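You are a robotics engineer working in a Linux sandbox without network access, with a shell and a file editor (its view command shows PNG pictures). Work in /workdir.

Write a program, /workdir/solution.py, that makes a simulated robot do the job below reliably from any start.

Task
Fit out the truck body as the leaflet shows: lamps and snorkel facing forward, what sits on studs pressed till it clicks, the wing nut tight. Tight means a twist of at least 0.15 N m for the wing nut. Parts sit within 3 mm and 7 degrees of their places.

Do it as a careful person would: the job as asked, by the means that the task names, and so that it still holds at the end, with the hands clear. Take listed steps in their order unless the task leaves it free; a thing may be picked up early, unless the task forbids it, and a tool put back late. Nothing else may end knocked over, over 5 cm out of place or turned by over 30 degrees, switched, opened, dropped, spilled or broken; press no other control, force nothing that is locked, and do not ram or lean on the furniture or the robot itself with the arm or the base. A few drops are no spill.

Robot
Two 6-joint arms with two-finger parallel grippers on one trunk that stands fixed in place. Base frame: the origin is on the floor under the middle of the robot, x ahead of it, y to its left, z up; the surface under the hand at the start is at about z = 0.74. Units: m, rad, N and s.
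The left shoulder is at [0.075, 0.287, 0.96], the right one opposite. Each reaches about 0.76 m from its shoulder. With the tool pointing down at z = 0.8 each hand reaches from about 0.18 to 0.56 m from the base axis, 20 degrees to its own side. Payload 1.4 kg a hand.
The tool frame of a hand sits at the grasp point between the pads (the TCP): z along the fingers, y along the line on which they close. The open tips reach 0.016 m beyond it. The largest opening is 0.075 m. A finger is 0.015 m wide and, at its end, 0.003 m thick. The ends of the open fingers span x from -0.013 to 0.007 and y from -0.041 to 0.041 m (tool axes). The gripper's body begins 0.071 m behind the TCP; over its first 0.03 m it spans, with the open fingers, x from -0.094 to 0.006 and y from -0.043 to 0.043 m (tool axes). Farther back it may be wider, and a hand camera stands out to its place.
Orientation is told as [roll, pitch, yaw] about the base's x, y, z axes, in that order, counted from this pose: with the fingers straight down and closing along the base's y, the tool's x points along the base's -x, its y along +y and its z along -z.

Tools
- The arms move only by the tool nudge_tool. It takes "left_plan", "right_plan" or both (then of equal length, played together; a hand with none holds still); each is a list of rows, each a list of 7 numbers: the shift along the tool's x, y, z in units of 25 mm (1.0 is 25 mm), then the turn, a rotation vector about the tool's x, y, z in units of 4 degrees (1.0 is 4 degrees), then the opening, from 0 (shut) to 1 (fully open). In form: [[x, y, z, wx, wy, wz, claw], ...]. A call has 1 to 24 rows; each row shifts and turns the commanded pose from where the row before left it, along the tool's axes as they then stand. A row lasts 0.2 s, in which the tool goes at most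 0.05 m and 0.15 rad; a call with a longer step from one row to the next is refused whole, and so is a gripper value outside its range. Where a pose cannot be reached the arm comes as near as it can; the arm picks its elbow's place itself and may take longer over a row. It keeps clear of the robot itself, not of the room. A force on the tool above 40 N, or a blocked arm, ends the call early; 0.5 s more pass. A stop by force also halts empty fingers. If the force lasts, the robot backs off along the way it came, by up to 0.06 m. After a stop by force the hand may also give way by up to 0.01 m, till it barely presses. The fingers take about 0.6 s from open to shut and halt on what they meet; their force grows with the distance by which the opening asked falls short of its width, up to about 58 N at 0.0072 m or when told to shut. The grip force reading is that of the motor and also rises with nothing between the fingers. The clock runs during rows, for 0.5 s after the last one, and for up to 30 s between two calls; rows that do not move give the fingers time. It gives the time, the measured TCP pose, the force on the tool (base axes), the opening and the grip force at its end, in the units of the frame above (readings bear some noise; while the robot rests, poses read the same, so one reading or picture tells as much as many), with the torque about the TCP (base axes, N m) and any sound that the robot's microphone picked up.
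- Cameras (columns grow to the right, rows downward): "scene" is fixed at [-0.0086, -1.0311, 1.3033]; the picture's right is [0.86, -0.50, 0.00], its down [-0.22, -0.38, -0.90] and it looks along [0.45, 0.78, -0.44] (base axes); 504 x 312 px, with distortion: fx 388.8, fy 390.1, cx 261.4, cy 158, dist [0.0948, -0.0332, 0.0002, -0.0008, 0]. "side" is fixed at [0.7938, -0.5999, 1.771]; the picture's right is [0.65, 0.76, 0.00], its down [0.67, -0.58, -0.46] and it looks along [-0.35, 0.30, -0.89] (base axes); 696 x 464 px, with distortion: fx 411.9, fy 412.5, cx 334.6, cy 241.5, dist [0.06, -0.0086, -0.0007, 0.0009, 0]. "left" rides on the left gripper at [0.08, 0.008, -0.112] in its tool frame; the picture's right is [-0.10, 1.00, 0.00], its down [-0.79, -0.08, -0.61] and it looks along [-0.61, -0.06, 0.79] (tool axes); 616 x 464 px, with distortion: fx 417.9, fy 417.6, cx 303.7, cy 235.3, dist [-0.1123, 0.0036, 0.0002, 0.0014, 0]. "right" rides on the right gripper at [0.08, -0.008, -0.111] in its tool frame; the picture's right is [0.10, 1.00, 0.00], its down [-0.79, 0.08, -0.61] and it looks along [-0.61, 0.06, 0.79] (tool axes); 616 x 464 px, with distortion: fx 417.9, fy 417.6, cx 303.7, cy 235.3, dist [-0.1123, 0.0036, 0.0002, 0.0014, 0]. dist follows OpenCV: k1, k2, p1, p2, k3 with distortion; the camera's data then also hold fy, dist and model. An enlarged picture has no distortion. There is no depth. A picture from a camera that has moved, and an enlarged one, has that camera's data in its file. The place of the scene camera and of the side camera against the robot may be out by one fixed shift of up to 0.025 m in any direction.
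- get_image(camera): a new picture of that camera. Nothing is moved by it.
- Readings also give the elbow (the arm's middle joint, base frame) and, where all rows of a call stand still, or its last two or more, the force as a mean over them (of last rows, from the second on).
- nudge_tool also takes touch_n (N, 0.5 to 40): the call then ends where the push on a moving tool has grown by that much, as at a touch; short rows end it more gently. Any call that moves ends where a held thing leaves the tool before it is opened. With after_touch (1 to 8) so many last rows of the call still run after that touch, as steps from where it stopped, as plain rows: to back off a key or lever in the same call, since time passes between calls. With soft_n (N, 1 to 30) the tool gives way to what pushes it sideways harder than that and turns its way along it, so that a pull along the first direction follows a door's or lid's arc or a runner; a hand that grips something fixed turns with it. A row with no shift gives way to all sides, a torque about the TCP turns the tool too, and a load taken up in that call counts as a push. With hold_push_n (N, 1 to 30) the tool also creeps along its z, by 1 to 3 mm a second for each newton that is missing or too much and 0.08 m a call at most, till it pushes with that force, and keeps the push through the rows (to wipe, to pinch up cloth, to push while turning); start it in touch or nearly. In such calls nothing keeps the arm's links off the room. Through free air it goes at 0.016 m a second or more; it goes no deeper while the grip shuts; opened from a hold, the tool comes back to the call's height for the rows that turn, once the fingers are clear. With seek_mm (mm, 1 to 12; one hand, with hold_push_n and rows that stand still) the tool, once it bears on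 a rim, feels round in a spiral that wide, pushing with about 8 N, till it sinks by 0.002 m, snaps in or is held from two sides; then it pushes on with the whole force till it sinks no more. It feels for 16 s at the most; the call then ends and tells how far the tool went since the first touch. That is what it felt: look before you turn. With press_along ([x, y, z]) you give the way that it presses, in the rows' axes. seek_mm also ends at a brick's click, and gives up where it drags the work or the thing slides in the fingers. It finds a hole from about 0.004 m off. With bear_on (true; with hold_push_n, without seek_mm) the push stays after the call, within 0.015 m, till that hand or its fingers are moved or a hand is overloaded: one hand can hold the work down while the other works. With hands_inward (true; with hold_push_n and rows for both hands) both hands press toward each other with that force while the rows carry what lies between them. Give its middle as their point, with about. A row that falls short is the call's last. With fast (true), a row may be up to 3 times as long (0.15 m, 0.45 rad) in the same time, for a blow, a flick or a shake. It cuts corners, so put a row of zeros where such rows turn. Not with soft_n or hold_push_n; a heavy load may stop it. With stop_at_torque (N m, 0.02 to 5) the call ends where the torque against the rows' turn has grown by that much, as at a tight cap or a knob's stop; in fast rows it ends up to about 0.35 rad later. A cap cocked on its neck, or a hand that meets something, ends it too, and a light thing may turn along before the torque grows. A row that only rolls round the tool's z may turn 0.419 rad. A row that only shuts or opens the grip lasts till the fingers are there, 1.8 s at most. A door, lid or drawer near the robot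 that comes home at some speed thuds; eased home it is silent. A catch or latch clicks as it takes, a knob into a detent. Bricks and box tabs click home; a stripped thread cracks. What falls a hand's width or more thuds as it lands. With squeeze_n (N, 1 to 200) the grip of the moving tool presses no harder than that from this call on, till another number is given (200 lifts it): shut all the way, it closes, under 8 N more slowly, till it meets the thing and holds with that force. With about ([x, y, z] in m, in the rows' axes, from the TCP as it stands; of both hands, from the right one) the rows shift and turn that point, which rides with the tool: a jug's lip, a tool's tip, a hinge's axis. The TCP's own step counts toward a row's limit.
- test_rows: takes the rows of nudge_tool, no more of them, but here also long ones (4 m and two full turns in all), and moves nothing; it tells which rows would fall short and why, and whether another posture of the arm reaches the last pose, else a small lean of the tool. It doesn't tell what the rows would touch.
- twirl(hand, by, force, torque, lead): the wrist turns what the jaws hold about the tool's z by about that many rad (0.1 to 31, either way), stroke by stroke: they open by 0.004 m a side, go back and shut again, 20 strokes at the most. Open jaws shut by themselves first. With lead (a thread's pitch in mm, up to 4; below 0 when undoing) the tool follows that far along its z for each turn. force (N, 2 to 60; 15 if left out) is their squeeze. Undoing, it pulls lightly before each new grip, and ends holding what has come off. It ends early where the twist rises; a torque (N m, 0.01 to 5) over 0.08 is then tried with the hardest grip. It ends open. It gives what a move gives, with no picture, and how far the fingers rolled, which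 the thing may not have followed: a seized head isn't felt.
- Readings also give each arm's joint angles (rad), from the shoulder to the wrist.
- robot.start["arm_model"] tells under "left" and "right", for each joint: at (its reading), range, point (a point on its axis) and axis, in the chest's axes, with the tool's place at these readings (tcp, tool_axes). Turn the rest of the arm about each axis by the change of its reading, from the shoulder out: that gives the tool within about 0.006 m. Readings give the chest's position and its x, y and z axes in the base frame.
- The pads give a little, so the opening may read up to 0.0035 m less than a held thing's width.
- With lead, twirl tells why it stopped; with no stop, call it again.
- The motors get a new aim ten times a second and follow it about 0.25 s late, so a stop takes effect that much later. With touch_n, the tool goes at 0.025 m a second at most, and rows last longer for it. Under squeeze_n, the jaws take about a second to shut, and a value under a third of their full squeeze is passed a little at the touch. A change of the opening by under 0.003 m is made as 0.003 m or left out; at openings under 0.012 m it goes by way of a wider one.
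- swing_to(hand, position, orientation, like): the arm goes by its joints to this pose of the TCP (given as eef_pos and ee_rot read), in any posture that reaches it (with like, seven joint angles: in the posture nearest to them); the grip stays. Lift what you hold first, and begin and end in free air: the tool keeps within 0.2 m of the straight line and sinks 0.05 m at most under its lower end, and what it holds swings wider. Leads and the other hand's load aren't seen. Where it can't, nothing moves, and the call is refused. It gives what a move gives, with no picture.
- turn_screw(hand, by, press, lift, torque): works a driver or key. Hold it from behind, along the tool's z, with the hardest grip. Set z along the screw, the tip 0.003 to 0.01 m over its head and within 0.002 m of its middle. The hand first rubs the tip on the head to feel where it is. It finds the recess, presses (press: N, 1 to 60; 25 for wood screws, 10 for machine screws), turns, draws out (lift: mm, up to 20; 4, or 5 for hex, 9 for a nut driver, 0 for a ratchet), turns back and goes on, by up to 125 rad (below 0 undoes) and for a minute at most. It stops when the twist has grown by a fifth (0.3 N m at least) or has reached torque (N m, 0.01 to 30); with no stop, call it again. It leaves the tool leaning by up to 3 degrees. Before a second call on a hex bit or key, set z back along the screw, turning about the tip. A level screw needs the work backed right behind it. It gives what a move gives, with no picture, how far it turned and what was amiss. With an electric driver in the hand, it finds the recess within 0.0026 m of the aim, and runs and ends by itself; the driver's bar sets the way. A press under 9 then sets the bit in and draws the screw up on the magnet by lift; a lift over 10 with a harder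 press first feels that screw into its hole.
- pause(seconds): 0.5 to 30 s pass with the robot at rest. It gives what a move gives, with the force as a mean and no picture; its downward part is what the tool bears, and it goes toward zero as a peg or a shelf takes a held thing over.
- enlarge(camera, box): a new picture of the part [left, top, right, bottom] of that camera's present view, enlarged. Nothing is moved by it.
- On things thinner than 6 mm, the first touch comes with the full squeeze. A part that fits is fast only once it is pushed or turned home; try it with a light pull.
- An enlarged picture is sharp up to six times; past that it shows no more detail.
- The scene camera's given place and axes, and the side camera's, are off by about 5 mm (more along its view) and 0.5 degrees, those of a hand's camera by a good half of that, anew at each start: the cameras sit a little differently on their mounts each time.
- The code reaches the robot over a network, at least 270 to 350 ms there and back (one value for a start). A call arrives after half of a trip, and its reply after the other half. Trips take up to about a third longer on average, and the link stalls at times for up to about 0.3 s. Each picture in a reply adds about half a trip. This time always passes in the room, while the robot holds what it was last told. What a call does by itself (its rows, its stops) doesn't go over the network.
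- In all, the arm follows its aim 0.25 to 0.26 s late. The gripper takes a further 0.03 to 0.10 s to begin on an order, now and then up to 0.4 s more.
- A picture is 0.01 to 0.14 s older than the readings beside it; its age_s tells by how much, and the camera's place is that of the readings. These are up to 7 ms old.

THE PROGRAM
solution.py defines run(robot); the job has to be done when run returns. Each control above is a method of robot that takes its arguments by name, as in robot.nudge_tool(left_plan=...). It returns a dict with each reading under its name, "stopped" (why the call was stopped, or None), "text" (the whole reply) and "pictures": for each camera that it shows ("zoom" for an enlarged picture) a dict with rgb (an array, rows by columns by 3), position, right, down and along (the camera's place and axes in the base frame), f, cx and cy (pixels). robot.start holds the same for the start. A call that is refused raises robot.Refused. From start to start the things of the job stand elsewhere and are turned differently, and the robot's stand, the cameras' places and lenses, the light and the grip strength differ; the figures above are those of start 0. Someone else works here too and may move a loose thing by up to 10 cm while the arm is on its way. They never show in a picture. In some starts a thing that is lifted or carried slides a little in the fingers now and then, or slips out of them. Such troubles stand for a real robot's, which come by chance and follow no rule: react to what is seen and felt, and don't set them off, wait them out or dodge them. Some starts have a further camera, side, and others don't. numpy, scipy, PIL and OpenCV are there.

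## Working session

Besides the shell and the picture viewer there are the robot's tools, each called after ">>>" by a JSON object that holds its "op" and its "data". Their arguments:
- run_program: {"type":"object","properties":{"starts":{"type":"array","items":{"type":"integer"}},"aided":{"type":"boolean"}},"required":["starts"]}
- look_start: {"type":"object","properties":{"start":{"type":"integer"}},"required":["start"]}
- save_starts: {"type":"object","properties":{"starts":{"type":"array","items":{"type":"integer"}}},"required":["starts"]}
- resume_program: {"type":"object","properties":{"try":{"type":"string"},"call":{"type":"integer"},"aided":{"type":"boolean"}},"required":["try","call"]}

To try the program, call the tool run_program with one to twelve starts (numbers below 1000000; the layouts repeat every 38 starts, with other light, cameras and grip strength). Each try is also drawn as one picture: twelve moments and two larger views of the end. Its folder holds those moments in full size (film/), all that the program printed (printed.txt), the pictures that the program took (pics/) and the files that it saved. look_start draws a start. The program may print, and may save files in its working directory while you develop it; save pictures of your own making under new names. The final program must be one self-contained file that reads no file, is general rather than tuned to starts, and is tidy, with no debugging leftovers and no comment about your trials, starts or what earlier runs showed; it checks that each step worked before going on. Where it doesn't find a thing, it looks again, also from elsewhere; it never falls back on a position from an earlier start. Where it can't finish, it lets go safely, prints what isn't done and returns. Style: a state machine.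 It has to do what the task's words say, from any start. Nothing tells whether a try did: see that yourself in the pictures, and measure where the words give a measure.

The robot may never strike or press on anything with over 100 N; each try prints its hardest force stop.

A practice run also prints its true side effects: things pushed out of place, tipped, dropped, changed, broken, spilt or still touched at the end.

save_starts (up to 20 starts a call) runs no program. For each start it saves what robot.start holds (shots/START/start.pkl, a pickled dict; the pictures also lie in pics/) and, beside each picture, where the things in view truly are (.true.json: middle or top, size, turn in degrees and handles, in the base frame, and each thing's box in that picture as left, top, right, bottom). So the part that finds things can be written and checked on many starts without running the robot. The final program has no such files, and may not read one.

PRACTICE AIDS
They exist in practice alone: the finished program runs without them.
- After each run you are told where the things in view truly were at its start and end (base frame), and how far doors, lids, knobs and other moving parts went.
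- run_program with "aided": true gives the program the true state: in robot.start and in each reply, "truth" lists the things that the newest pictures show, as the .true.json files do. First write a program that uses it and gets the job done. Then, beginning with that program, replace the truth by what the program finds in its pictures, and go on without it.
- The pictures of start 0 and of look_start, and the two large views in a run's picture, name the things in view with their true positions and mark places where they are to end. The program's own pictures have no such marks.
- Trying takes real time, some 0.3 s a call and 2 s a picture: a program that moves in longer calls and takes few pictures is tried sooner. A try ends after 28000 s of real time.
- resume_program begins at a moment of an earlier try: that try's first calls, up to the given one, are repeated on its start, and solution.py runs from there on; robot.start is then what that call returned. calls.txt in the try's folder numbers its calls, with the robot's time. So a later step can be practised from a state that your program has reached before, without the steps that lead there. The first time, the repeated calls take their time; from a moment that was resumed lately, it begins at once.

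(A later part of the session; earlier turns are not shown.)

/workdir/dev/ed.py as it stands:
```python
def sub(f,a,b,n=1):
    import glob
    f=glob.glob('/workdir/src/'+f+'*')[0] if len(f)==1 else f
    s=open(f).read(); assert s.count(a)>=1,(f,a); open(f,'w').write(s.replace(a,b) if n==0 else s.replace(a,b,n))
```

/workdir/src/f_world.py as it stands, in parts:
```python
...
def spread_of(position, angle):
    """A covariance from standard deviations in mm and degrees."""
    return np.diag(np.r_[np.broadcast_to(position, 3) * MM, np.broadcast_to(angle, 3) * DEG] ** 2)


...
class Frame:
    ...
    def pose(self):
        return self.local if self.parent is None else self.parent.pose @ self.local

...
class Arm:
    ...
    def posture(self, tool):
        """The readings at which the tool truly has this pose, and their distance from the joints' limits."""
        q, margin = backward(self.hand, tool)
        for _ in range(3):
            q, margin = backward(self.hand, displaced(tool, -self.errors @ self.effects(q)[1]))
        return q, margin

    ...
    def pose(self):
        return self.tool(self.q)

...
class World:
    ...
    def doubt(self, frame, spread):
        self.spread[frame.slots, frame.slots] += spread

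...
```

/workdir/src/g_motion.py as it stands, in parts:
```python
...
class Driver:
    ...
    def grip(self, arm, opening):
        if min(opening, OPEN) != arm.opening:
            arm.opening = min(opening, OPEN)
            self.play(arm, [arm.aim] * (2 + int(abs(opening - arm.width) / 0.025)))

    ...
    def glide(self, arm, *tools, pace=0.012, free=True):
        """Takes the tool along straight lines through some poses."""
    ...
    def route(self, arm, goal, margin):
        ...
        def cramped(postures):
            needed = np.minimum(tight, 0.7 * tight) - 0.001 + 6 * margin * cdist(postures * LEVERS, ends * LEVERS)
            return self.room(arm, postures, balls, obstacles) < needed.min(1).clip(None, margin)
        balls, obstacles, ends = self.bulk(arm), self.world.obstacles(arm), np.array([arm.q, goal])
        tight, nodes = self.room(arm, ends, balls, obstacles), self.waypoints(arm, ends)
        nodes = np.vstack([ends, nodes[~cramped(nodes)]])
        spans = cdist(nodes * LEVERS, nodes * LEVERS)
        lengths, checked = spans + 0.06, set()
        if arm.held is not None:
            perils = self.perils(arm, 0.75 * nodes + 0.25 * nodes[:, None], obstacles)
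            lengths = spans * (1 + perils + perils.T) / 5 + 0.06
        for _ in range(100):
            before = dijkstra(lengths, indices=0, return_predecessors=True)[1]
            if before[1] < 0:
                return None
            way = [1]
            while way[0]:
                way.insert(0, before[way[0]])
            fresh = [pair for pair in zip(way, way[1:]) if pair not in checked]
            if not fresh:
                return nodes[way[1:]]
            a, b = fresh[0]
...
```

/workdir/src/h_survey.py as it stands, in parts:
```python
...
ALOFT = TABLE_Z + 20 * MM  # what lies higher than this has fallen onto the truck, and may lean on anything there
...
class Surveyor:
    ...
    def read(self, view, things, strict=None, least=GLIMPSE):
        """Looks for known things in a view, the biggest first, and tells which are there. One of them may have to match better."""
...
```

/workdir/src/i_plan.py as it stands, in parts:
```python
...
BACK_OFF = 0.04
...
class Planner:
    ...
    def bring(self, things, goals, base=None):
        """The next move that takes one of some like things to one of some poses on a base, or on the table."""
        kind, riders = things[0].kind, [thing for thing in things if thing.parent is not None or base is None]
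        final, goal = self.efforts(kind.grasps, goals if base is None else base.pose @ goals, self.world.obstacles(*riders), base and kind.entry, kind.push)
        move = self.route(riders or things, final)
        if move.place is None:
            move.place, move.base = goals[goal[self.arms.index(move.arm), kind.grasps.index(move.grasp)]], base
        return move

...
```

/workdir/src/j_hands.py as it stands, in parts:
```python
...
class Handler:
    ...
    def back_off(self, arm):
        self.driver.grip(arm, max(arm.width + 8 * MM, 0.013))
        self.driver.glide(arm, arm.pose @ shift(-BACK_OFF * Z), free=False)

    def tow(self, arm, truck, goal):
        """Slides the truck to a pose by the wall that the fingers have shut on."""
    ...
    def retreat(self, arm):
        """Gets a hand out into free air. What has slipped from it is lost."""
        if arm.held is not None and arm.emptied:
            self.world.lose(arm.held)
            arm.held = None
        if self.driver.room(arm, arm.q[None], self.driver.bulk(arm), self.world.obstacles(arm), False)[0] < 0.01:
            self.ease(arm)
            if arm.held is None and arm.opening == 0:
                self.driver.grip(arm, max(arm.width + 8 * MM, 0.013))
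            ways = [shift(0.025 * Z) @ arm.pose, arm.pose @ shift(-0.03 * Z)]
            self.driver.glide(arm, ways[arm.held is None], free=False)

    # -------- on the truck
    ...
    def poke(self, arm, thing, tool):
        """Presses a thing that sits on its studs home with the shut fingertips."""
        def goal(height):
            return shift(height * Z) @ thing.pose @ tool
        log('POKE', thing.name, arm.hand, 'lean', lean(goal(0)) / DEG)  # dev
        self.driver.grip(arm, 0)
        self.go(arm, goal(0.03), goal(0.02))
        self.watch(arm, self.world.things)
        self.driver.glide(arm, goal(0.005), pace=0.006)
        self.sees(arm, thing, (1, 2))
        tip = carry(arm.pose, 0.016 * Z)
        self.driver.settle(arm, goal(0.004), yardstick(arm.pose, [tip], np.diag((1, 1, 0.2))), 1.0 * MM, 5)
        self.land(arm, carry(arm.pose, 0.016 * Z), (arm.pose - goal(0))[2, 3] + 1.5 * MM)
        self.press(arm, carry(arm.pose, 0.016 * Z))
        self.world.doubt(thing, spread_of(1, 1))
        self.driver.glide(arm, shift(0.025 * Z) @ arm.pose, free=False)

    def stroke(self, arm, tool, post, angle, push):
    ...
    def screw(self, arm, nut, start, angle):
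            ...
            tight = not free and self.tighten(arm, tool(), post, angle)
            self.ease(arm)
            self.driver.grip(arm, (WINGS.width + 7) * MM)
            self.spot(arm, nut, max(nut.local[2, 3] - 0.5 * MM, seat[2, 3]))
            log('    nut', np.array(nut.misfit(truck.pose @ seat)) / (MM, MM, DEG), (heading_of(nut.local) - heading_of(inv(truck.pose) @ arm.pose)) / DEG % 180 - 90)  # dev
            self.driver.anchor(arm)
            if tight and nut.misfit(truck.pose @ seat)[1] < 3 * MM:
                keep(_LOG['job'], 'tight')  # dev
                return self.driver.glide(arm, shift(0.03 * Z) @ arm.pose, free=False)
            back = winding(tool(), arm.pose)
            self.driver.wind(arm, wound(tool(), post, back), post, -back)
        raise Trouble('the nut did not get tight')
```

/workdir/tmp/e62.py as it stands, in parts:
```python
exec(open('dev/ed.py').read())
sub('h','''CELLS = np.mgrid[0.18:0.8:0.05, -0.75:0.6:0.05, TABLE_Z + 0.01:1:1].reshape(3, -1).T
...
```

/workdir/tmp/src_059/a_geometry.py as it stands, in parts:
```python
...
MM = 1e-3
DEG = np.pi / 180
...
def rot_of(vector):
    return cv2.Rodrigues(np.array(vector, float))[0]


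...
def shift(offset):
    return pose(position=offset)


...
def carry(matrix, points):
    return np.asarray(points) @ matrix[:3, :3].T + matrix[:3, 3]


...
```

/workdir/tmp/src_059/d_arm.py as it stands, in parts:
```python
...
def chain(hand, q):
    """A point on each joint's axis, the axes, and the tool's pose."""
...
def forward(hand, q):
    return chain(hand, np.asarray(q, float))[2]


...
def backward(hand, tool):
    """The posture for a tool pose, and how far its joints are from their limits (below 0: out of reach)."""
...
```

```bash
cd /workdir; cp -r src tmp/src_061; cat > tmp/e70.py <<'EOF'
exec(open('dev/ed.py').read())
sub('j', """        self.driver.glide(arm, arm.pose @ shift(-BACK_OFF * Z), free=False)

""", """        self.draw(arm, -BACK_OFF * arm.pose[:3, 2])

    def draw(self, arm, way):
        \"\"\"Draws the empty fingertips away from something, leaning the hand about them as little as its reach allows.\"\"\"
        tip, axis = carry(arm.pose, 0.016 * Z), chain(arm.hand, arm.q)[1][3]
        tools = np.array([pose(rot_of(tilt * DEG * axis), tip + way) @ shift(-tip) @ arm.pose for tilt in sorted(range(-14, 15, 2), key=abs)])
        self.driver.glide(arm, tools[arm.posture(tools)[1].clip(None, 0).argmax()], free=False)

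""")
sub('j', """            if arm.held is None and arm.opening == 0:
                self.driver.grip(arm, max(arm.width + 8 * MM, 0.013))
            ways = [shift(0.025 * Z) @ arm.pose, arm.pose @ shift(-0.03 * Z)]
            self.driver.glide(arm, ways[arm.held is None], free=False)
""", """            if arm.held is not None:
                return self.driver.glide(arm, shift(0.025 * Z) @ arm.pose, free=False)
            if arm.opening == 0:
                self.driver.grip(arm, max(arm.width + 8 * MM, 0.013))
            self.draw(arm, -0.03 * arm.pose[:3, 2])
""")
sub('j', """        self.world.doubt(thing, spread_of(1, 1))
        self.driver.glide(arm, shift(0.025 * Z) @ arm.pose, free=False)
""", """        self.world.doubt(thing, spread_of(1, 1))
        self.draw(arm, 0.025 * Z)
""")
sub('j', "return self.driver.glide(arm, shift(0.03 * Z) @ arm.pose, free=False)", "return self.draw(arm, 0.03 * Z)")
sub('i', "[thing for thing in things if thing.parent is not None or base is None]", "[thing for thing in things if thing.parent is not None or thing.bottom > ALOFT or base is None]")
EOF
python tmp/e70.py; cat src/f_world.py
```

```text
# ---------------------------------------------------------------- what is where: one Kalman filter over arms, cameras and things

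def jaw(side, width):
    return [((corners + width / 2 / MM * Y) * (1, side, 1), paint, edges) for corners, paint, edges in finger()]


PALM, FINGERS = Shape(palm()), [Shape(jaw(side, 0)) for side in SIDES]
GLIMPSE = 0.45  # how well a thing's edges must match a picture for it to count as seen


def spread_of(position, angle):
    """A covariance from standard deviations in mm and degrees."""
    return np.diag(np.r_[np.broadcast_to(position, 3) * MM, np.broadcast_to(angle, 3) * DEG] ** 2)


def spread_about(place, point, position, angle):
    """The same for turns about a point and along the world's axes, told in the axes of a pose."""
    change = adjoint(inv(place) @ shift(point))
    return change @ spread_of(position, angle) @ change.T


def resting(solid, rotation, spot, height=TABLE_Z):
    """The pose in which a solid lies on a level top with its middle over a spot."""
    bottom = (rotation[..., 2, :] @ solid.corners.T).min(-1, keepdims=True)
    return poses(rotation, np.concatenate([spot[..., :2] - (rotation @ solid.middle)[..., :2], height - bottom], -1))


def settled(kind, place, height=TABLE_Z):
    """The nearest pose in which a thing can lie."""
    options = [(rest, place @ twin) for rest in kind.lies for twin in kind.twins]
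    rest, turned = max(options, key=lambda option: option[0][2] @ option[1][2, :3])
    turn = turned[:3, :3] @ rest.T
    rotation = rot_z(np.arctan2(turn[1, 0] - turn[0, 1], turn[0, 0] + turn[1, 1])) @ rest @ turned[:3, :3].T @ place[:3, :3]
    return resting(kind.solid, rotation, carry(place, kind.solid.middle), height)


def lying_spread(solid, place, position, yaw, tilt=0.3):
    return spread_about(place, carry(place, solid.middle), (position, position, 0.2), (tilt, tilt, yaw))


class Frame:
    """An uncertain pose that rides on a parent: an arm, another frame, or the world (None)."""

    def __init__(self, world, parent, local, spread):
        self.parent, self.local, self.slots = parent, local, world.claim(self, spread)

    def correct(self, step):
        self.local = self.local @ pose_of(step)

    @property
    def pose(self):
        return self.local if self.parent is None else self.parent.pose @ self.local

    def slopes(self, size):
        slopes = np.zeros((6, size)) if self.parent is None else adjoint(inv(self.local)) @ self.parent.slopes(size)
        slopes[:, self.slots] += np.eye(6)
        return slopes


class Thing(Frame):
    def __init__(self, world, name, local):
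        super().__init__(world, None, local, spread_of(100, 30))
        self.name, self.kind, self.solid = name, KINDS[name], KINDS[name].solid
        self.home, self.faith = local, 0  # how much speaks for its facing the way it is thought to
        self.likeness = self.kind.likeness  # less is asked of it each time that it has to be found anew
        world.things.append(self)

    @property
    def middle(self):
        return carry(self.pose, self.solid.middle)

    @property
    def bottom(self):
        return carry(self.pose, self.solid.corners)[:, 2].min()

    @property
    def foot(self):
        return self.kind.feet(self.pose).mean(0)

    def misfit(self, seat):
        """How far the worst of its pegs is beside and above its place at a pose, and by what angle it leans."""
        misses = self.kind.feet(self.pose) - self.kind.feet(seat)
        return norm(misses[:, :2], axis=1).max(), misses[:, 2].max(), np.arccos(np.clip(self.pose[2, 2], -1, 1))

    def rides_on(self, frame):
        return self is frame or self.parent is frame or (isinstance(self.parent, Thing) and self.parent.rides_on(frame))


class Camera(Frame):
    def __init__(self, world, name, picture, arm):
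        self.name, self.gain, self.lens = name, None, {key: picture[key] for key in ('f', 'cx', 'cy')}
        self.size = np.array(np.shape(picture['rgb'])[1::-1])
        self.given = camera_pose(picture) if arm is None else inv(arm.read) @ camera_pose(picture)
        super().__init__(world, arm, self.given, spread_of(16, 0.6) if arm is None else spread_of(2.5, 0.3))

    def view(self, picture):
        view = View(picture, self.gain)
        view.camera, self.gain = self, view.gain
        view.offset = inv(self.given if self.parent is None else self.parent.read @ self.given) @ camera_pose(picture)
        return view

    def pixels(self, points):
        return points[..., :2] / np.maximum(points[..., 2:], 1e-3) * self.lens['f'] + (self.lens['cx'], self.lens['cy'])


class Arm:
    """An arm's readings, and how its tool truly lies off them: by joint offsets, play, a tilt, a shift and a wandering rest."""
    DOUBTS = np.r_[0.012, 0.012, 0.02, 0.03, 0.03, 0.03, [0.0015] * 6, [0.004] * 3, [0.018] * 3, [0.0013] * 3, [0.004] * 3]

    def __init__(self, world, hand, reply):
        self.hand, self.errors, self.slots = hand, np.zeros(len(self.DOUBTS)), world.claim(self, np.diag(self.DOUBTS ** 2))
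        self.q, self.play = read_posture(reply, hand), np.zeros(6)
        self.aim, self.learnt, self.opening, self.adrift = self.q, np.zeros((2, 6)), OPEN, True
        self.held, self.hold = None, 0.0
        self.note(reply)

    def note(self, reply):
        """Takes in the readings and tells how far the joints went."""
        self.read, self.width = read_pose(reply, self.hand), reply[self.hand + '_width']
        self.force = np.array(reply.get(self.hand + '_mean force', reply[self.hand + '_ft_force']))
        self.moment = np.array(reply[self.hand + '_moment'])
        before, self.q = self.q, read_posture(reply, self.hand)
        self.play = (self.play + (self.q - before) / 0.002).clip(-1, 1)
        return norm(self.q - before)

    @property
    def emptied(self):
        return self.width < 0.3 * self.hold

    def leads(self, q, ways):
        """How far each joint's aim must lead to move it one way (1, -1) against its friction, or to leave it at ease (0)."""
        reach = UPPER_ARM * np.sin(q[1]) + FOREARM * np.sin(q[1] + q[2] - BEND)
        friction = np.array([0.006, max(0.074 * reach - 0.006, 0.006), 0.013, 0.017, 0.017, 0.012])
        return ways * friction + ((1 + ways) * self.learnt[0] + (1 - ways) * self.learnt[1]) / 2

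    def aims(self, postures):
        """Aims that lead the joints through closely spaced postures, and the ways in which they last move."""
        at, ways, aims = self.q, np.zeros(6), []
        for q in postures:
            at, ways = q, np.where(np.abs(q - at) > 1e-5, np.sign(q - at), ways)
            aims.append(q + self.leads(q, ways))
        return aims, ways

    def learn(self, wanted, ways):
        self.learnt += 0.35 * np.array([ways > 0, ways < 0]) * (wanted - self.q).clip(-0.015, 0.015)
        self.learnt = 0.97 * self.learnt.clip(-0.04, 0.04)

    def correct(self, step):
        self.errors = self.errors + step

    def effects(self, q):
        """The tool's pose as read, and the shift and turn (world axes) that each error gives it."""
        points, axes, tool = chain(self.hand, q)
        joints = np.concatenate([np.cross(axes, tool[..., None, :3, 3] - points), axes], -1)
        plain = np.broadcast_to(np.eye(6), joints.shape)
        return tool, np.concatenate([joints, joints * self.play[:, None], plain, plain], -2)

    def tool(self, q):
        tool, effects = self.effects(q)
        return displaced(tool, self.errors @ effects)

    def posture(self, tool):
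        """The readings at which the tool truly has this pose, and their distance from the joints' limits."""
        q, margin = backward(self.hand, tool)
        for _ in range(3):
            q, margin = backward(self.hand, displaced(tool, -self.errors @ self.effects(q)[1]))
        return q, margin

    @property
    def pose(self):
        return self.tool(self.q)

    def slopes(self, size):
        slopes = np.zeros((6, size))
        slopes[:, self.slots] = adjoint(pose(self.pose[:3, :3].T)) @ self.effects(self.q)[1].T
        return slopes

    def balls(self):
        return np.vstack([placed(self.pose, hand_balls(self.width)), link_balls(self.hand, self.q)])


def displaced(tools, steps):
    spins = Rotation.from_rotvec(steps[..., 3:].reshape(-1, 3)).as_matrix().reshape(steps.shape[:-1] + (3, 3))
    return poses(spins @ tools[..., :3, :3], tools[..., :3, 3] + steps[..., :3])


class World:
    def __init__(self, start):
        self.spread, self.owners, self.things, self.lost = np.zeros((0, 0)), [], [], []
        self.arms = {hand: Arm(self, hand, start) for hand in HANDS}
        self.cameras = {name: Camera(self, name, picture, self.arms.get(name)) for name, picture in start['pictures'].items()}
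        self.grid, self.span = None, np.zeros((2, 2))

    def claim(self, owner, spread):
        first = len(self.spread)
        self.spread = block_diag(self.spread, spread)
        self.owners.append(owner)
        return slice(first, len(self.spread))

    def note(self, reply):
        for arm in self.arms.values():
            kept, rest = np.exp(-arm.note(reply) / 0.6), slice(arm.slots.stop - 6, arm.slots.stop)
            arm.errors[-6:] *= kept
            self.spread[rest] *= kept
            self.spread[:, rest] *= kept
            self.spread[rest, rest] += (1 - kept ** 2) * np.diag(arm.DOUBTS[-6:] ** 2)

    def doubt(self, frame, spread):
        self.spread[frame.slots, frame.slots] += spread

    def put(self, frame, parent, local, spread):
        """Forgets what was known of a frame and places it anew."""
        frame.parent, frame.local = parent, local
        self.spread[frame.slots], self.spread[:, frame.slots] = 0, 0
        self.doubt(frame, spread)

    def relabel(self, thing, twin):
        """Turns a thing's axes to others in which it is the same."""
        change, thing.local = adjoint(inv(twin)), thing.local @ twin
        self.spread[thing.slots] = change @ self.spread[thing.slots]
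        self.spread[:, thing.slots] = self.spread[:, thing.slots] @ change.T

    def lay(self, thing, camera, height=TABLE_Z, blur=2.5):
        """Takes a thing to have come to rest, within some mm of the line on which a camera now has it."""
        place = settled(thing.kind, thing.pose, height)
        self.put(thing, None, place, lying_spread(thing.solid, place, 100, 30, thing.kind.wobble))
        sight = np.r_[unit(thing.middle - camera.pose[:3, 3]) @ place[:3, :3], 0, 0, 0]
        spread = spread_about(place, thing.middle, blur, (90, 90, 3)) + 0.01 * np.outer(sight, sight)
        self.fuse(camera, thing, inv(camera.pose) @ place, inv(spread))

    def lose(self, thing):
        """Leaves a thing, and what rides on it, out of account till it is found again."""
        self.hand_over(thing, None)
        thing.likeness = max(thing.likeness - 0.03, GLIMPSE)
        self.lost += [one for one in self.things if one.rides_on(thing)]
        self.things = [one for one in self.things if one not in self.lost]

    def admit(self, name, place):
        """A thing that has been found, for the first time or again."""
        known = [thing for thing in self.lost if thing.name == name and thing.parent is None]
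        if not known:
            return Thing(self, name, place)
        known[0].local = place
        self.things += [one for one in self.lost if one.rides_on(known[0])]
        self.lost = [one for one in self.lost if one not in self.things]
        return known[0]

    def between(self, base, frame):
        """The pose of a frame in another, and its slopes with all that is uncertain."""
        size = len(self.spread)
        if base is None:
            return frame.pose, frame.slopes(size)
        place = inv(base.pose) @ frame.pose
        return place, frame.slopes(size) - adjoint(inv(place)) @ base.slopes(size)

    def spread_between(self, base, frame):
        slopes = self.between(base, frame)[1]
        return slopes @ self.spread @ slopes.T

    def hand_over(self, frame, parent):
        """Lets a frame ride on another parent from now on."""
        frame.local, slopes = self.between(parent, frame)
        frame.parent = parent
        self.spread[frame.slots] = slopes @ self.spread
        self.spread[:, frame.slots] = self.spread @ slopes.T

    def fuse(self, base, frame, measured, information, pull=np.zeros(6)):
        """Takes in a measurement of a frame's pose in another."""
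        total = np.zeros(len(self.spread))
        for _ in range(3):
            place, slopes = self.between(base, frame)
            shared = self.spread @ slopes.T
            gain = shared @ inv(np.eye(6) + information @ slopes @ shared)
            step = gain @ (information @ (slopes @ total - step_of(inv(measured) @ place)) + pull) - total
            total += step
            for owner in self.owners:
                owner.correct(step[owner.slots])
        self.spread -= gain @ information @ shared.T
        self.spread = (self.spread + self.spread.T) / 2

    def obstacles(self, *left_out):
        things = self.things + [thing for thing in self.lost if thing.name == 'truck' or thing.parent is not None]
        solids = [(thing.solid, thing.pose) for thing in things if not any(thing.rides_on(frame) for frame in left_out)]
        return solids + [STAND]

    def tops(self, points):
        """How high the table, or what stands on it, is round about each of some points."""
        eye = pose(DOWN, 20 * Z)
        rays = unit(carry(inv(eye), points[:, None] + 7 * MM * np.array([0 * X, X, -X, Y, -Y])).reshape(-1, 3))
        depth = cast([(thing.solid, inv(eye) @ thing.pose) for thing in self.things if thing.name != 'leaflet'], rays)[0]
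        return np.median(np.maximum(eye[2, 3] - depth * rays[:, 2], TABLE_Z).reshape(-1, 5), 1)

    def named(self, name):
        return [thing for thing in self.things if thing.name == name]

    def table(self):
        """The table's axes, and the corners of a part of it that is sure: where its grid showed or things stood, and to both sides of the leaflet."""
        axes = self.grid.pose if self.grid else np.eye(4)
        feet = [carry(inv(axes) @ thing.home, thing.solid.corners[(thing.solid.corners @ thing.home[2, :3]).argsort()[:8]]) for thing in self.things]
        sides = [carry(inv(axes), leaflet.middle) + 0.56 * side * Y for leaflet in self.named('leaflet') for side in SIDES]
        sure = np.vstack([np.vstack(feet + sides)[:, :2], self.span])
        return axes, sure.min(0), sure.max(0)

    def inland(self, points):
        """How far within that part some points are."""
        axes, low, high = self.table()
        flat = carry(inv(axes), points)[..., :2]
        return np.minimum(flat - low, high - flat).min(-1)

    # -------- pictures

    def scene(self, eye):
        """The things, then each hand's palm and two fingers, then the robot's stand, as a camera at this pose has them."""
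        scene = [(thing.solid, thing.pose) for thing in self.things]
        for arm in self.arms.values():
            tool = arm.pose
            scene += [(PALM, tool)] + [(shape, tool @ shift(side * Y * arm.width / 2)) for shape, side in zip(FINGERS, SIDES)]
        return [(shape, inv(eye) @ place) for shape, place in scene] + [(KINDS['stand'].solid, inv(eye))]

    def expose(self, view):
        """Evens out the camera's exposure by the paints that the view should show."""
        eye = view.camera.pose @ view.offset
        pixels = view.size * (np.indices((24, 24)).reshape(2, -1).T + 0.5) / 24
        rays = view.rays(pixels)
        _, which, _, paint, _ = cast(self.scene(eye), rays)
        spots = on_plane(inv(eye) @ shift(TABLE_Z * Z), rays)[:, :2]
        known = np.where(which < 0, (np.abs(spots - (0.5, -0.1)) < (0.25, 0.55)).all(1), which < len(self.things))
        weights = known / PAINT_SPREADS[paint, 0] ** 2 * np.where(PAINT_TONES[paint, 0] > 5, 1, 0.2)
        if known.sum() > 40:
            ratios = (np.exp(PAINT_TONES[paint, 0]) - 42) / (view.colours(pixels).sum(1) + 3)
            order = ratios.argsort()
            view.brighten(np.clip(ratios[order[np.searchsorted(weights[order].cumsum(), 0.4 * weights.sum())]], 0.5, 1.5))
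            view.factor = ratios[order[np.searchsorted(weights[order].cumsum(), 0.4 * weights.sum())]]  # dev

    def accept(self, view, frame, match, floor, offset=np.eye(4)):
        """Fuses a match in a view, allowing for the faults of the model."""
        soften, change = inv(np.eye(6) + match.information @ floor), adjoint(inv(offset))
        self.fuse(view.camera, frame, view.offset @ match.place @ inv(offset),
                  change.T @ soften @ match.information @ change, change.T @ soften @ match.pull)

    def see_grid(self, view):
        eye, floor = view.camera.pose @ view.offset, spread_of(0.2, 0.03)
        if self.grid is None:
            match = GridMatch(view, inv(eye) @ shift((0.45, 0, TABLE_Z)), spread_of((300, 300, 15), (4, 4, 30)), self.scene(eye))
            if match.quality < 0.5 or match.length < 100:
                return False
            found = eye @ match.place
            self.grid = Frame(self, None, pose(rot_z(vector_of(found[:3, :3])[2]), (*found[:2, 3], TABLE_Z)), spread_of((100, 100, 0), (0, 0, 20)))
        else:
            spread = self.spread_between(view.camera, self.grid) + spread_of(0.5, 0.1)
            match = GridMatch(view, inv(eye) @ self.grid.pose, spread, self.scene(eye))
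            log('   grid', view.camera.name, match.quality, match.length, getattr(match, 'surprise', 0))  # dev
            if match.quality < 0.5 or match.length < 80 or match.surprise > 35:
                return False
            if max(spread[0, 0], spread[1, 1]) > (0.2 * PITCH) ** 2:  # one line may be taken for the next
                floor = spread_of((500, 500, 0.2), 0.03)
            else:
                self.span = np.sort(np.vstack([self.span, 0.98 * match.span]), 0)[[0, -1]]
        self.accept(view, self.grid, match, floor)
        return True

    def see_fingers(self, view):
        """Sets a hand's camera right against the fingers that it shows, if they are wide open."""
        arm, floor = view.camera.parent, spread_of(0.3, 0.3)
        if arm.width < 0.04 or arm.held is not None:
            return
        jaws = Shape([piece for side in SIDES for piece in jaw(side, arm.width)])
        scene = [(shape, inv(view.camera.local @ view.offset)) for shape in (jaws, PALM)]
        spread = self.spread_between(view.camera, arm) + 4 * floor
        match = Match(view, scene, 0, spread, search(view, scene, 0, spread)[0])
        log('   finger', arm.hand, match.quality, match.length, match.surprise, (carry(view.camera.local @ view.offset @ match.place, 0.016 * Z) - 0.016 * Z) / MM)  # dev
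        if match.quality > 0.55:
            self.accept(view, arm, match, floor)

    def see(self, view, thing, least=GLIMPSE):
        """Looks for a thing where it should be: True if it is there, False if not, None if it is out of sight."""
        scene, index = self.scene(view.camera.pose @ view.offset), self.things.index(thing)
        outline = Outline(view, scene, index, 150)
        if len(outline) < 12:
            return None
        middle = outline.points.mean(0)
        flaw = 0.25 * MM / norm(outline.points.std(0))  # by this share the part of it that is in view may differ from its model
        sight = np.r_[middle - inv(scene[index][1])[:3, 3], 0, 0, 0]
        floor = spread_about(np.eye(4), middle, 0.15, np.hypot(0.05, flaw / DEG)) + flaw ** 2 * np.outer(sight, sight)
        spread = self.spread_between(view.camera, thing) + floor
        slopes = outline.slopes(view, scene[index][1])[1]
        wide = np.einsum('ni,ij,nj->n', slopes, spread, slopes).mean() > 2.5 ** 2
        guesses = [None] + ([search(view, scene, index, spread)[0]] if wide else [])
        match = max((Match(view, scene, index, spread, guess) for guess in guesses), key=lambda match: match.quality - 0.005 * match.surprise)
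        if isinstance(thing.parent, Arm) and match.quality < 0.72:  # it may have slid in the fingers
            slide = spread_about(thing.pose, thing.parent.pose[:3, 3], 2, 6)
            other = Match(view, scene, index, spread + slide, search(view, scene, index, spread + slide)[0])
            log('   slid?', thing.name, match.quality, other.quality, other.length / MM, other.surprise, step_of(inv(match.place) @ other.place) * UNITS)  # dev
            if other.quality > max(match.quality + 0.1, 0.6) and other.length > 0.8 * match.length:
                log('   SLID')  # dev
                self.doubt(thing, slide)
                match = other
        log('   see', view.camera.name, thing.name, 'wide' * int(wide), match.quality, match.length / MM, match.surprise, step_of(inv(scene[index][1]) @ match.place) * UNITS)  # dev
        if match.length < min(1.2 * thing.solid.radius, 0.1):
            return None
        if match.quality < least or match.surprise > 30:
            return False
        self.accept(view, thing, match, floor)
        return True
```

```bash
cd /workdir; export OMP_NUM_THREADS=1; python build.py; cat > tmp/t50.py <<'EOF'
exec(open('/workdir/dev/lib.py').read())
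for hand,q in (('right',[0.2,0.82,0.87,1.47,1.44,-1.41]),('left',[-0.26,0.76,1.03,1.48,1.71,-1.76]),('left',[0.3,0.5,1.5,1.0,1.57,0])):
    q=np.array(q);P=forward(hand,q)
    tip,axis=carry(P,0.016*Z),chain(hand,q)[1][3];way=-0.04*P[:3,2]
    tilts=sorted(range(-14,15,2),key=abs)
    tools=np.array([pose(rot_of(t*DEG*axis),tip+way)@shift(-tip)@P for t in tilts])
    qs,m=backward(hand,tools);k=m.clip(None,0).argmax()
    print(tilts[k],qs[k],m.round(2))
EOF
python tmp/t50.py; cat src/b_shapes.py
```

```text
3407 lines
-6 [ 0.19  0.7   0.93  1.44  1.44 -1.42] [-0.34 -0.18 -0.64 -0.05 -0.66  0.07 -0.69  0.17 -0.71  0.24 -0.74  0.31 -0.76  0.37 -0.79]
-6 [-0.25  0.66  1.03  1.47  1.71 -1.75] [-0.24 -0.13 -0.37 -0.03 -0.55  0.06 -0.78  0.13 -0.8   0.19 -0.83  0.25 -0.85  0.31 -0.88]
0 [ 0.3   0.46  1.4   1.14  1.57 -0.  ] [0.4  0.45 0.35 0.5  0.29 0.55 0.24 0.6  0.19 0.65 0.13 0.7  0.08 0.75 0.  ]


# ---------------------------------------------------------------- the things (mm; x forward, z up, origin under the middle)

SIDES = (1, -1)


def stud(x, y, z, square=False):
    half, shank, top, tip = 2.2, 5.6, 6.1, 1.6
    if square:
        corners = np.vstack([box((-half, half), (-half, half), (0, shank)), box((-tip, tip), (-tip, tip), (top,))])
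    else:
        corners = lathe([(half, 0), (half, shank), (tip, top)], sides=12)
    return corners + (x, y, z), 'steel', 'outline'


def pane(corners, thickness, paint='glass'):
    return np.vstack([corners, np.array(corners) - thickness]), paint, 'outline'


def truck_cab():
    back, front, half, belt = -84.0, 79.0, 93.5, 83.8
    roof_back, roof_front, roof_half, roof = -78.0, 42.3, 80.8, 148.1
    cab = np.vstack([box((back, front), (-half, half), (belt - 5,)), box((roof_back, roof_front), (-roof_half, roof_half), (roof,))])
    pieces = [(rounded(cab, 3.9), 'tan', 'outline')]
    for low, high, inward in (((72.0, 82.1, 93.9), (46.3, 72.2, 140.0), X), ((-82.0, 67.0, 104.4), (-79.2, 59.9, 138.0), -X)):
        pieces.append(pane([np.multiply(corner, (1, side, 1)) for corner in (low, high) for side in SIDES], inward))
    low_y, low_z, high_y, high_z = 91.4, 94.4, 82.1, 139.1
    for (a, b), (c, d) in (((-73.5, -21.7), (-69.2, -21.8)), ((-13.2, 62.7), (-13.3, 36.9))):
        for side in SIDES:
            pieces.append(pane(np.vstack([box((a, b), (side * low_y,), (low_z,)), box((c, d), (side * high_y,), (high_z,))]), side * Y))
    for x, y in ((23.5, 47.9), (-60.6, 58.0)):
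        pieces += [stud(x, side * y, roof) for side in SIDES]
    return pieces


def truck_front():
    half, nose, hood, bumper = 95.1, 205.2, 85.8, 34.5
    pieces = [(rounded(box((-82, nose), (-half, half), (58, hood)), 1.6), 'tan', 'outline'),
              (rounded(box((192, nose), (-half, half), (14.1, 80)), 5), 'tan', 'outline'),
              (box((-94, 82), (-half, half), (4, 60)), 'tan', 'none'),
              (box((-215, 195), (-62, 62), (0, 58)), 'black', 'none'),
              (rounded(box((200, 242.7), (-89.9, 89.9), (20.4, bumper)), 3.4), 'bumper', 'outline'),
              (box((nose - 1, 207.3), (-49.6, 49.7), (53.0, 78.3)), 'grille', 'outline'),
              stud(96.4, -79.9, hood, True)]
    stud_x = 226.9
    for side in SIDES:
        pieces += [(disc(10.7, (nose - 1, 207.8), 0, (0, side * 67.9, 66.8)), 'steel', 'outline'),
                   stud(stud_x, side * 61.9, bumper), stud(stud_x, side * 14.0, bumper)]
        pieces += [(box((x - 6.4, x + 6.9), (side * 94, side * 96.4), (71.7, 74.9)), 'black', 'outline') for x in (-64.7, -2.7)]
        for x in (138.5, -151.2):
            arch = [(x + way * u, side * 94.3, v) for way in SIDES for u, v in ((56.1, 10), (38.9, 51.3), (33.2, 56.0))]
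            pieces += [(rod(arch[a], arch[b], 2.3), 'black', 'outline') for a, b in ((0, 1), (2, 5), (3, 4))]
            pieces += [(prism([(x + way * 58, 10), (x + way * 40, 58), (x + way * 68, 58), (x + way * 68, 10)], 1,
                              (side * 90, side * half)), 'tan', 'none') for way in SIDES]
    return pieces


def truck_bed():
    half, tail, front, floor, top, wall = 94.9, -231.3, -83.7, 62.3, 86.3, 4.9
    pieces = [(box((tail + 2, front), (2 - half, half - 2), (floor - 4, floor)), 'slate', 'none'),
              (rounded(box((tail, tail + wall), (-half, half), (11.9, top)), 1.7), 'tan', 'outline'),
              (box((front - 2.0, front + 2), (-half + 2, half - 2), (58, top - 2)), 'tan', 'none'),
              (box((front - 2.3, front), (wall - half, half - wall), (floor, floor + 1)), 'tan', 'outline'),
              (box((tail + 3, tail + wall + 1 / 10), (wall - half, half - wall), (floor, floor + 1)), 'tan', 'outline'),
              (rounded(box((-242.8, -225), (-87.4, 87.4), (18.2, 31.2)), 1.5), 'bumper', 'outline')]
    for side in SIDES:
        pieces += [(rounded(box((tail, front), (side * (half - wall), side * half), (58, top)), 1.3), 'tan', 'outline'),
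                   (box((tail + wall, front), (side * (half - wall - 1 / 10), side * (half - 3)), (floor, floor + 1)), 'tan', 'outline'),
                   (box((-232.0, tail + 1), (side * 76.1, side * 89.9), (56.3, 77.9)), 'red', 'outline'),
                   stud(-112.7, -50.0 + side * 14.0, floor)]
    post = (-156.6, 38.1, 0)
    pieces += [(disc(2.8, (floor, 92), at=post, sides=12), 'iron', 'outline'), (disc(2.8, (92, 104.3), at=post, sides=12), 'steel', 'outline')]
    x, y, deep, wide, rim, pitch, thick = -197.3, -52.0, 8.7, 17.7, 76.0, 11.0, 2.6
    far = pitch + deep + thick
    pieces += [(box((x + a, x + b), (y - wide - thick, y + wide + thick), (floor, rim)), 'black', 'all')
               for a, b in ((-far, thick - far), (deep - pitch, pitch - deep), (far - thick, far))]
    pieces += [(box((x - far, x + far), (y + side * wide, y + side * (wide + thick)), (floor, rim)), 'black', 'all') for side in SIDES]
    holder, lip = (-157.4, -51.9, 0), 76.1
    return pieces + [(disc(10.4, (floor, lip), at=holder), 'black', 'all'), (disc(8.2, (lip - 1, lip + 1 / 20), at=holder), 'shade', 'outline')]


def truck():
    return truck_cab() + truck_front() + truck_bed()


def slab(length, width, low, high):
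    return box((-length / 2, length / 2), (-width / 2, width / 2), (low, high))


def rack():
    deck, under, middle, rear, foot = 11.3, 8.2, -10.5, -52.8, 13.5
    pieces = [(slab(135.9, 156.7, under, deck), 'black', 'outline')]
    for side in SIDES:
        pieces += [(slab(foot, foot, 0, under) + (x, side * y, 0), 'black', 'outline') for x, y in ((rear, 58), (rear + 843 / 10, 48))]
        pieces += [(disc(2.7, (-1 / 20, 1), at=(x, side * y, 0), sides=12), 'shade', 'outline') for x, y in ((rear, 58), (rear + 843 / 10, 48))]  # dev
        pieces += [(corners, 'black', 'outline') for corners in hoop(51.2, 29.3, deck, 9.5, 2.6, 0, (-12.1, side * 76.8, 0))]
        pieces += [stud(59.4, side * y, deck, True) for y in (19.0, 56.9)]
        pieces += [stud(middle + way * 29.0, side * 46.9, deck) for way in SIDES] + [stud(-10.4 + side * 16.0, 0, deck)]
    return pieces


def lamp():
    middle, rim = (0, 0, 18.6), 9.9
    return [(slab(13.4, 13.4, 0, 9.5), 'black', 'outline'),
            (lathe([(4.8, -7.0), (7.5, -4), (9.2, -1), (rim, 2), (rim, 7.0)], 0, middle, 32), 'black', 'outline'),
            (disc(9.0, (6, 7.3), 0, middle, 32), 'yellow', 'outline')]


def board():
    top = 7.6
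    return [(slab(99.6, 27.8, 0, top), 'orange', 'all')] + \
           [(disc(2.8, (top - -0.0, top + 1 / 20), at=(side * 29.0, 0, 0), sides=12), 'hole', 'outline') for side in SIDES]


def pallet():
    width, deck = 83.7, 3.6
    return [(slab(71.5, width, 0, deck), 'wood', 'outline')] + [(slab(7.6, width, deck, 11.5) + (side * 16.0, 0, 0), 'wood', 'all') for side in SIDES]


def latches(spacing, reach, low, high):
    return [(slab(6, 1, low, high) + (way * spacing, side * (reach - 1 / 2), 0), 'steel', 'outline') for way in SIDES for side in SIDES]


def case():
    return [(rounded(slab(56.3, 34.4, 0, 28.2), 1.2), 'green', 'outline')] + latches(14.0, 18.4, 15.6, 24.2)


def snorkel():
    back, front, low, top, half = -5.5, 9.3, 56.7, 70.1, 5.2
    head = prism([(back, low), (front, low), (front, top), (-0.7, top), (back, 65.5)], 1, (-half, half))
    return [(slab(19.3, 17.4, 0, 10.4), 'black', 'outline'), (disc(5.6, (9, 58), sides=16), 'black', 'outline'),
            (head, 'black', 'outline'), (box((7, front + 4 / 5), (-5, 5), (58, 69)), 'grille', 'none')]


def winch():
    plate, inner, outer = 8.1, 11.0, 22.8
    return [(slab(21.9, 45.7, 0, plate), 'grey', 'all'), (disc(8.4, (-inner, inner), 1, (0, 0, 17.4)), 'steel', 'outline')] + \
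           [(rounded(slab(19.7, outer - inner, plate - 1, 26.6) + (0, side * (inner + outer) / 2, 0), 2.8), 'red', 'outline')
            for side in SIDES]


def bull_bar():
    half, rung = 61.7, 40.5
    return [(corners, 'steel', 'outline') for corners in hoop(half, 72.1, 9, 16.3, 4.0, 1, (0, 0, 0))] + \
           [(rod((0, -half, rung), (0, half, rung), 2.3), 'steel', 'outline')] + \
           [(slab(22.0, 14.0, 0, 10.1) + (0, side * half, 0), 'steel', 'all') for side in SIDES]


def can(paint):
    body = np.vstack([slab(15.4, 33.3, 0, 37.1), slab(13.8, 26.2, 30, 40.9)])
    return [(body, paint, 'outline'), (disc(3.8, (41.5, 44.8), sides=16), 'black', 'outline'), (slab(2, 26, 40, 45), paint, 'none')]


def cooler():
    seam = 28.2
    return [(rounded(slab(34.1, 50.1, 0, seam + 1), 0.5), 'teal', 'outline'), (rounded(slab(34.8, 50.9, seam, 36.3), 2.0), 'white', 'outline')]


def extinguisher():
    radius = 6.7
    return [(lathe([(radius, 0), (radius, 33.4), (5.7, 36.9), (2.2, 39.8)]), 'red', 'outline'),
            (disc(radius + 1 / 10, (16.4, 29.0)), 'white', 'outline'), (disc(2.4, (39, 44), sides=12), 'steel', 'none'),
            (disc(3.9, (43.8, 46.1), sides=16), 'black', 'outline')]


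def ring(inner, outer, ends, count=12):
    """The sectors of a thick-walled tube."""
    angles = np.linspace(0, 2 * np.pi / count, 3)
    outline = np.vstack([outer * np.c_[np.cos(angles), np.sin(angles)], inner * np.c_[np.cos(angles), np.sin(angles)][::2]])
    return [prism(outline, 2, ends) @ rot_z(k * angles[-1]) for k in range(count)]


def tyre():
    top, tread, rim, hub, web = 32.7, 46.6, 25.5, 8.0, 5
    return [(corners, 'black', 'outline') for corners in ring(rim, tread, (0, top), 16)] + \
           [(corners, 'white', 'outline') for corners in ring(23.3, rim, (web, top), 16)] + \
           [(disc(rim, (0, web)), 'white', 'none'), (disc(hub, (web, top)), 'white', 'outline'),
            (disc(3.2, (top, top + 1 / 5), sides=16), 'hub', 'outline')]


def wing_nut():
    wing = [(5, 1.7), (15.2, 7.8), (15.9, 12.1), (15.6, 17.1), (13.4, 18.7), (9.1, 17.7), (5, 10.9)]
    thick = 1.8
    return [(lathe([(6.5, 0), (6.9, 0.3), (6.8, 10.4), (6.5, 10.6)]), 'brass', 'outline')] + \
           [(prism([(side * u, v) for u, v in wing], 0, (-thick, thick)), 'brass', 'outline') for side in SIDES]


def leaflet():
    return [(prism([(0, 0), (2, 0), (151, 259), (149, 260)], 1, (-212, 212)), 'white', 'outline'),
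            (prism([(6, 0), (180, 0), (130, 215)], 1, (-190, 190)), 'white', 'none')]


def finger():
    """The finger on the tool's +y side, when shut."""
    base, knee, tip, front = -59.9, -8.1, 16.1, 5.6
    back_knee, back_tip = -25.0, -6.1
    ribs = [((front, 2.8, tip - 1), (back_tip, 2.2, tip)), ((front, 6.4, knee), (back_knee, 5.0, knee)),
            ((front, 15.9, -32.2), (-38.8, 8.0, -30.6)), ((front, 26.6, base), (-64.0, 17.3, base))]
    pieces = [(np.array([(x, y * outer, z) for x, y, z in lower + upper for outer in (0, 1)]), 'finger', 'outline')
              for lower, upper in zip(ribs, ribs[1:])]
    return pieces + [(box((-94, front), (0, 21), (-71.0, base)), 'finger', 'none')]


def palm():
    return [(box((-80, -8), (-48, 48), (-92, -78)), 'finger', 'none'), (box((-80, 5), (-45, 45), (-80, -68)), 'finger', 'none'),
            (disc(29, (-200, -90), at=(-44, 0, 0), sides=12), 'finger', 'none')]


def stand():
    """The robot's own table, mast and shoulders."""
    return [(box((-90, 165), (-437, 437), (815, 865)), 'black', 'none'), (disc(45, (860, 1500), at=(-10, 0, 0), sides=8), 'black', 'none')] + \
           [(disc(55, (860, 1010), at=(65, side * 300, 0), sides=8), 'black', 'none') for side in SIDES]
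```

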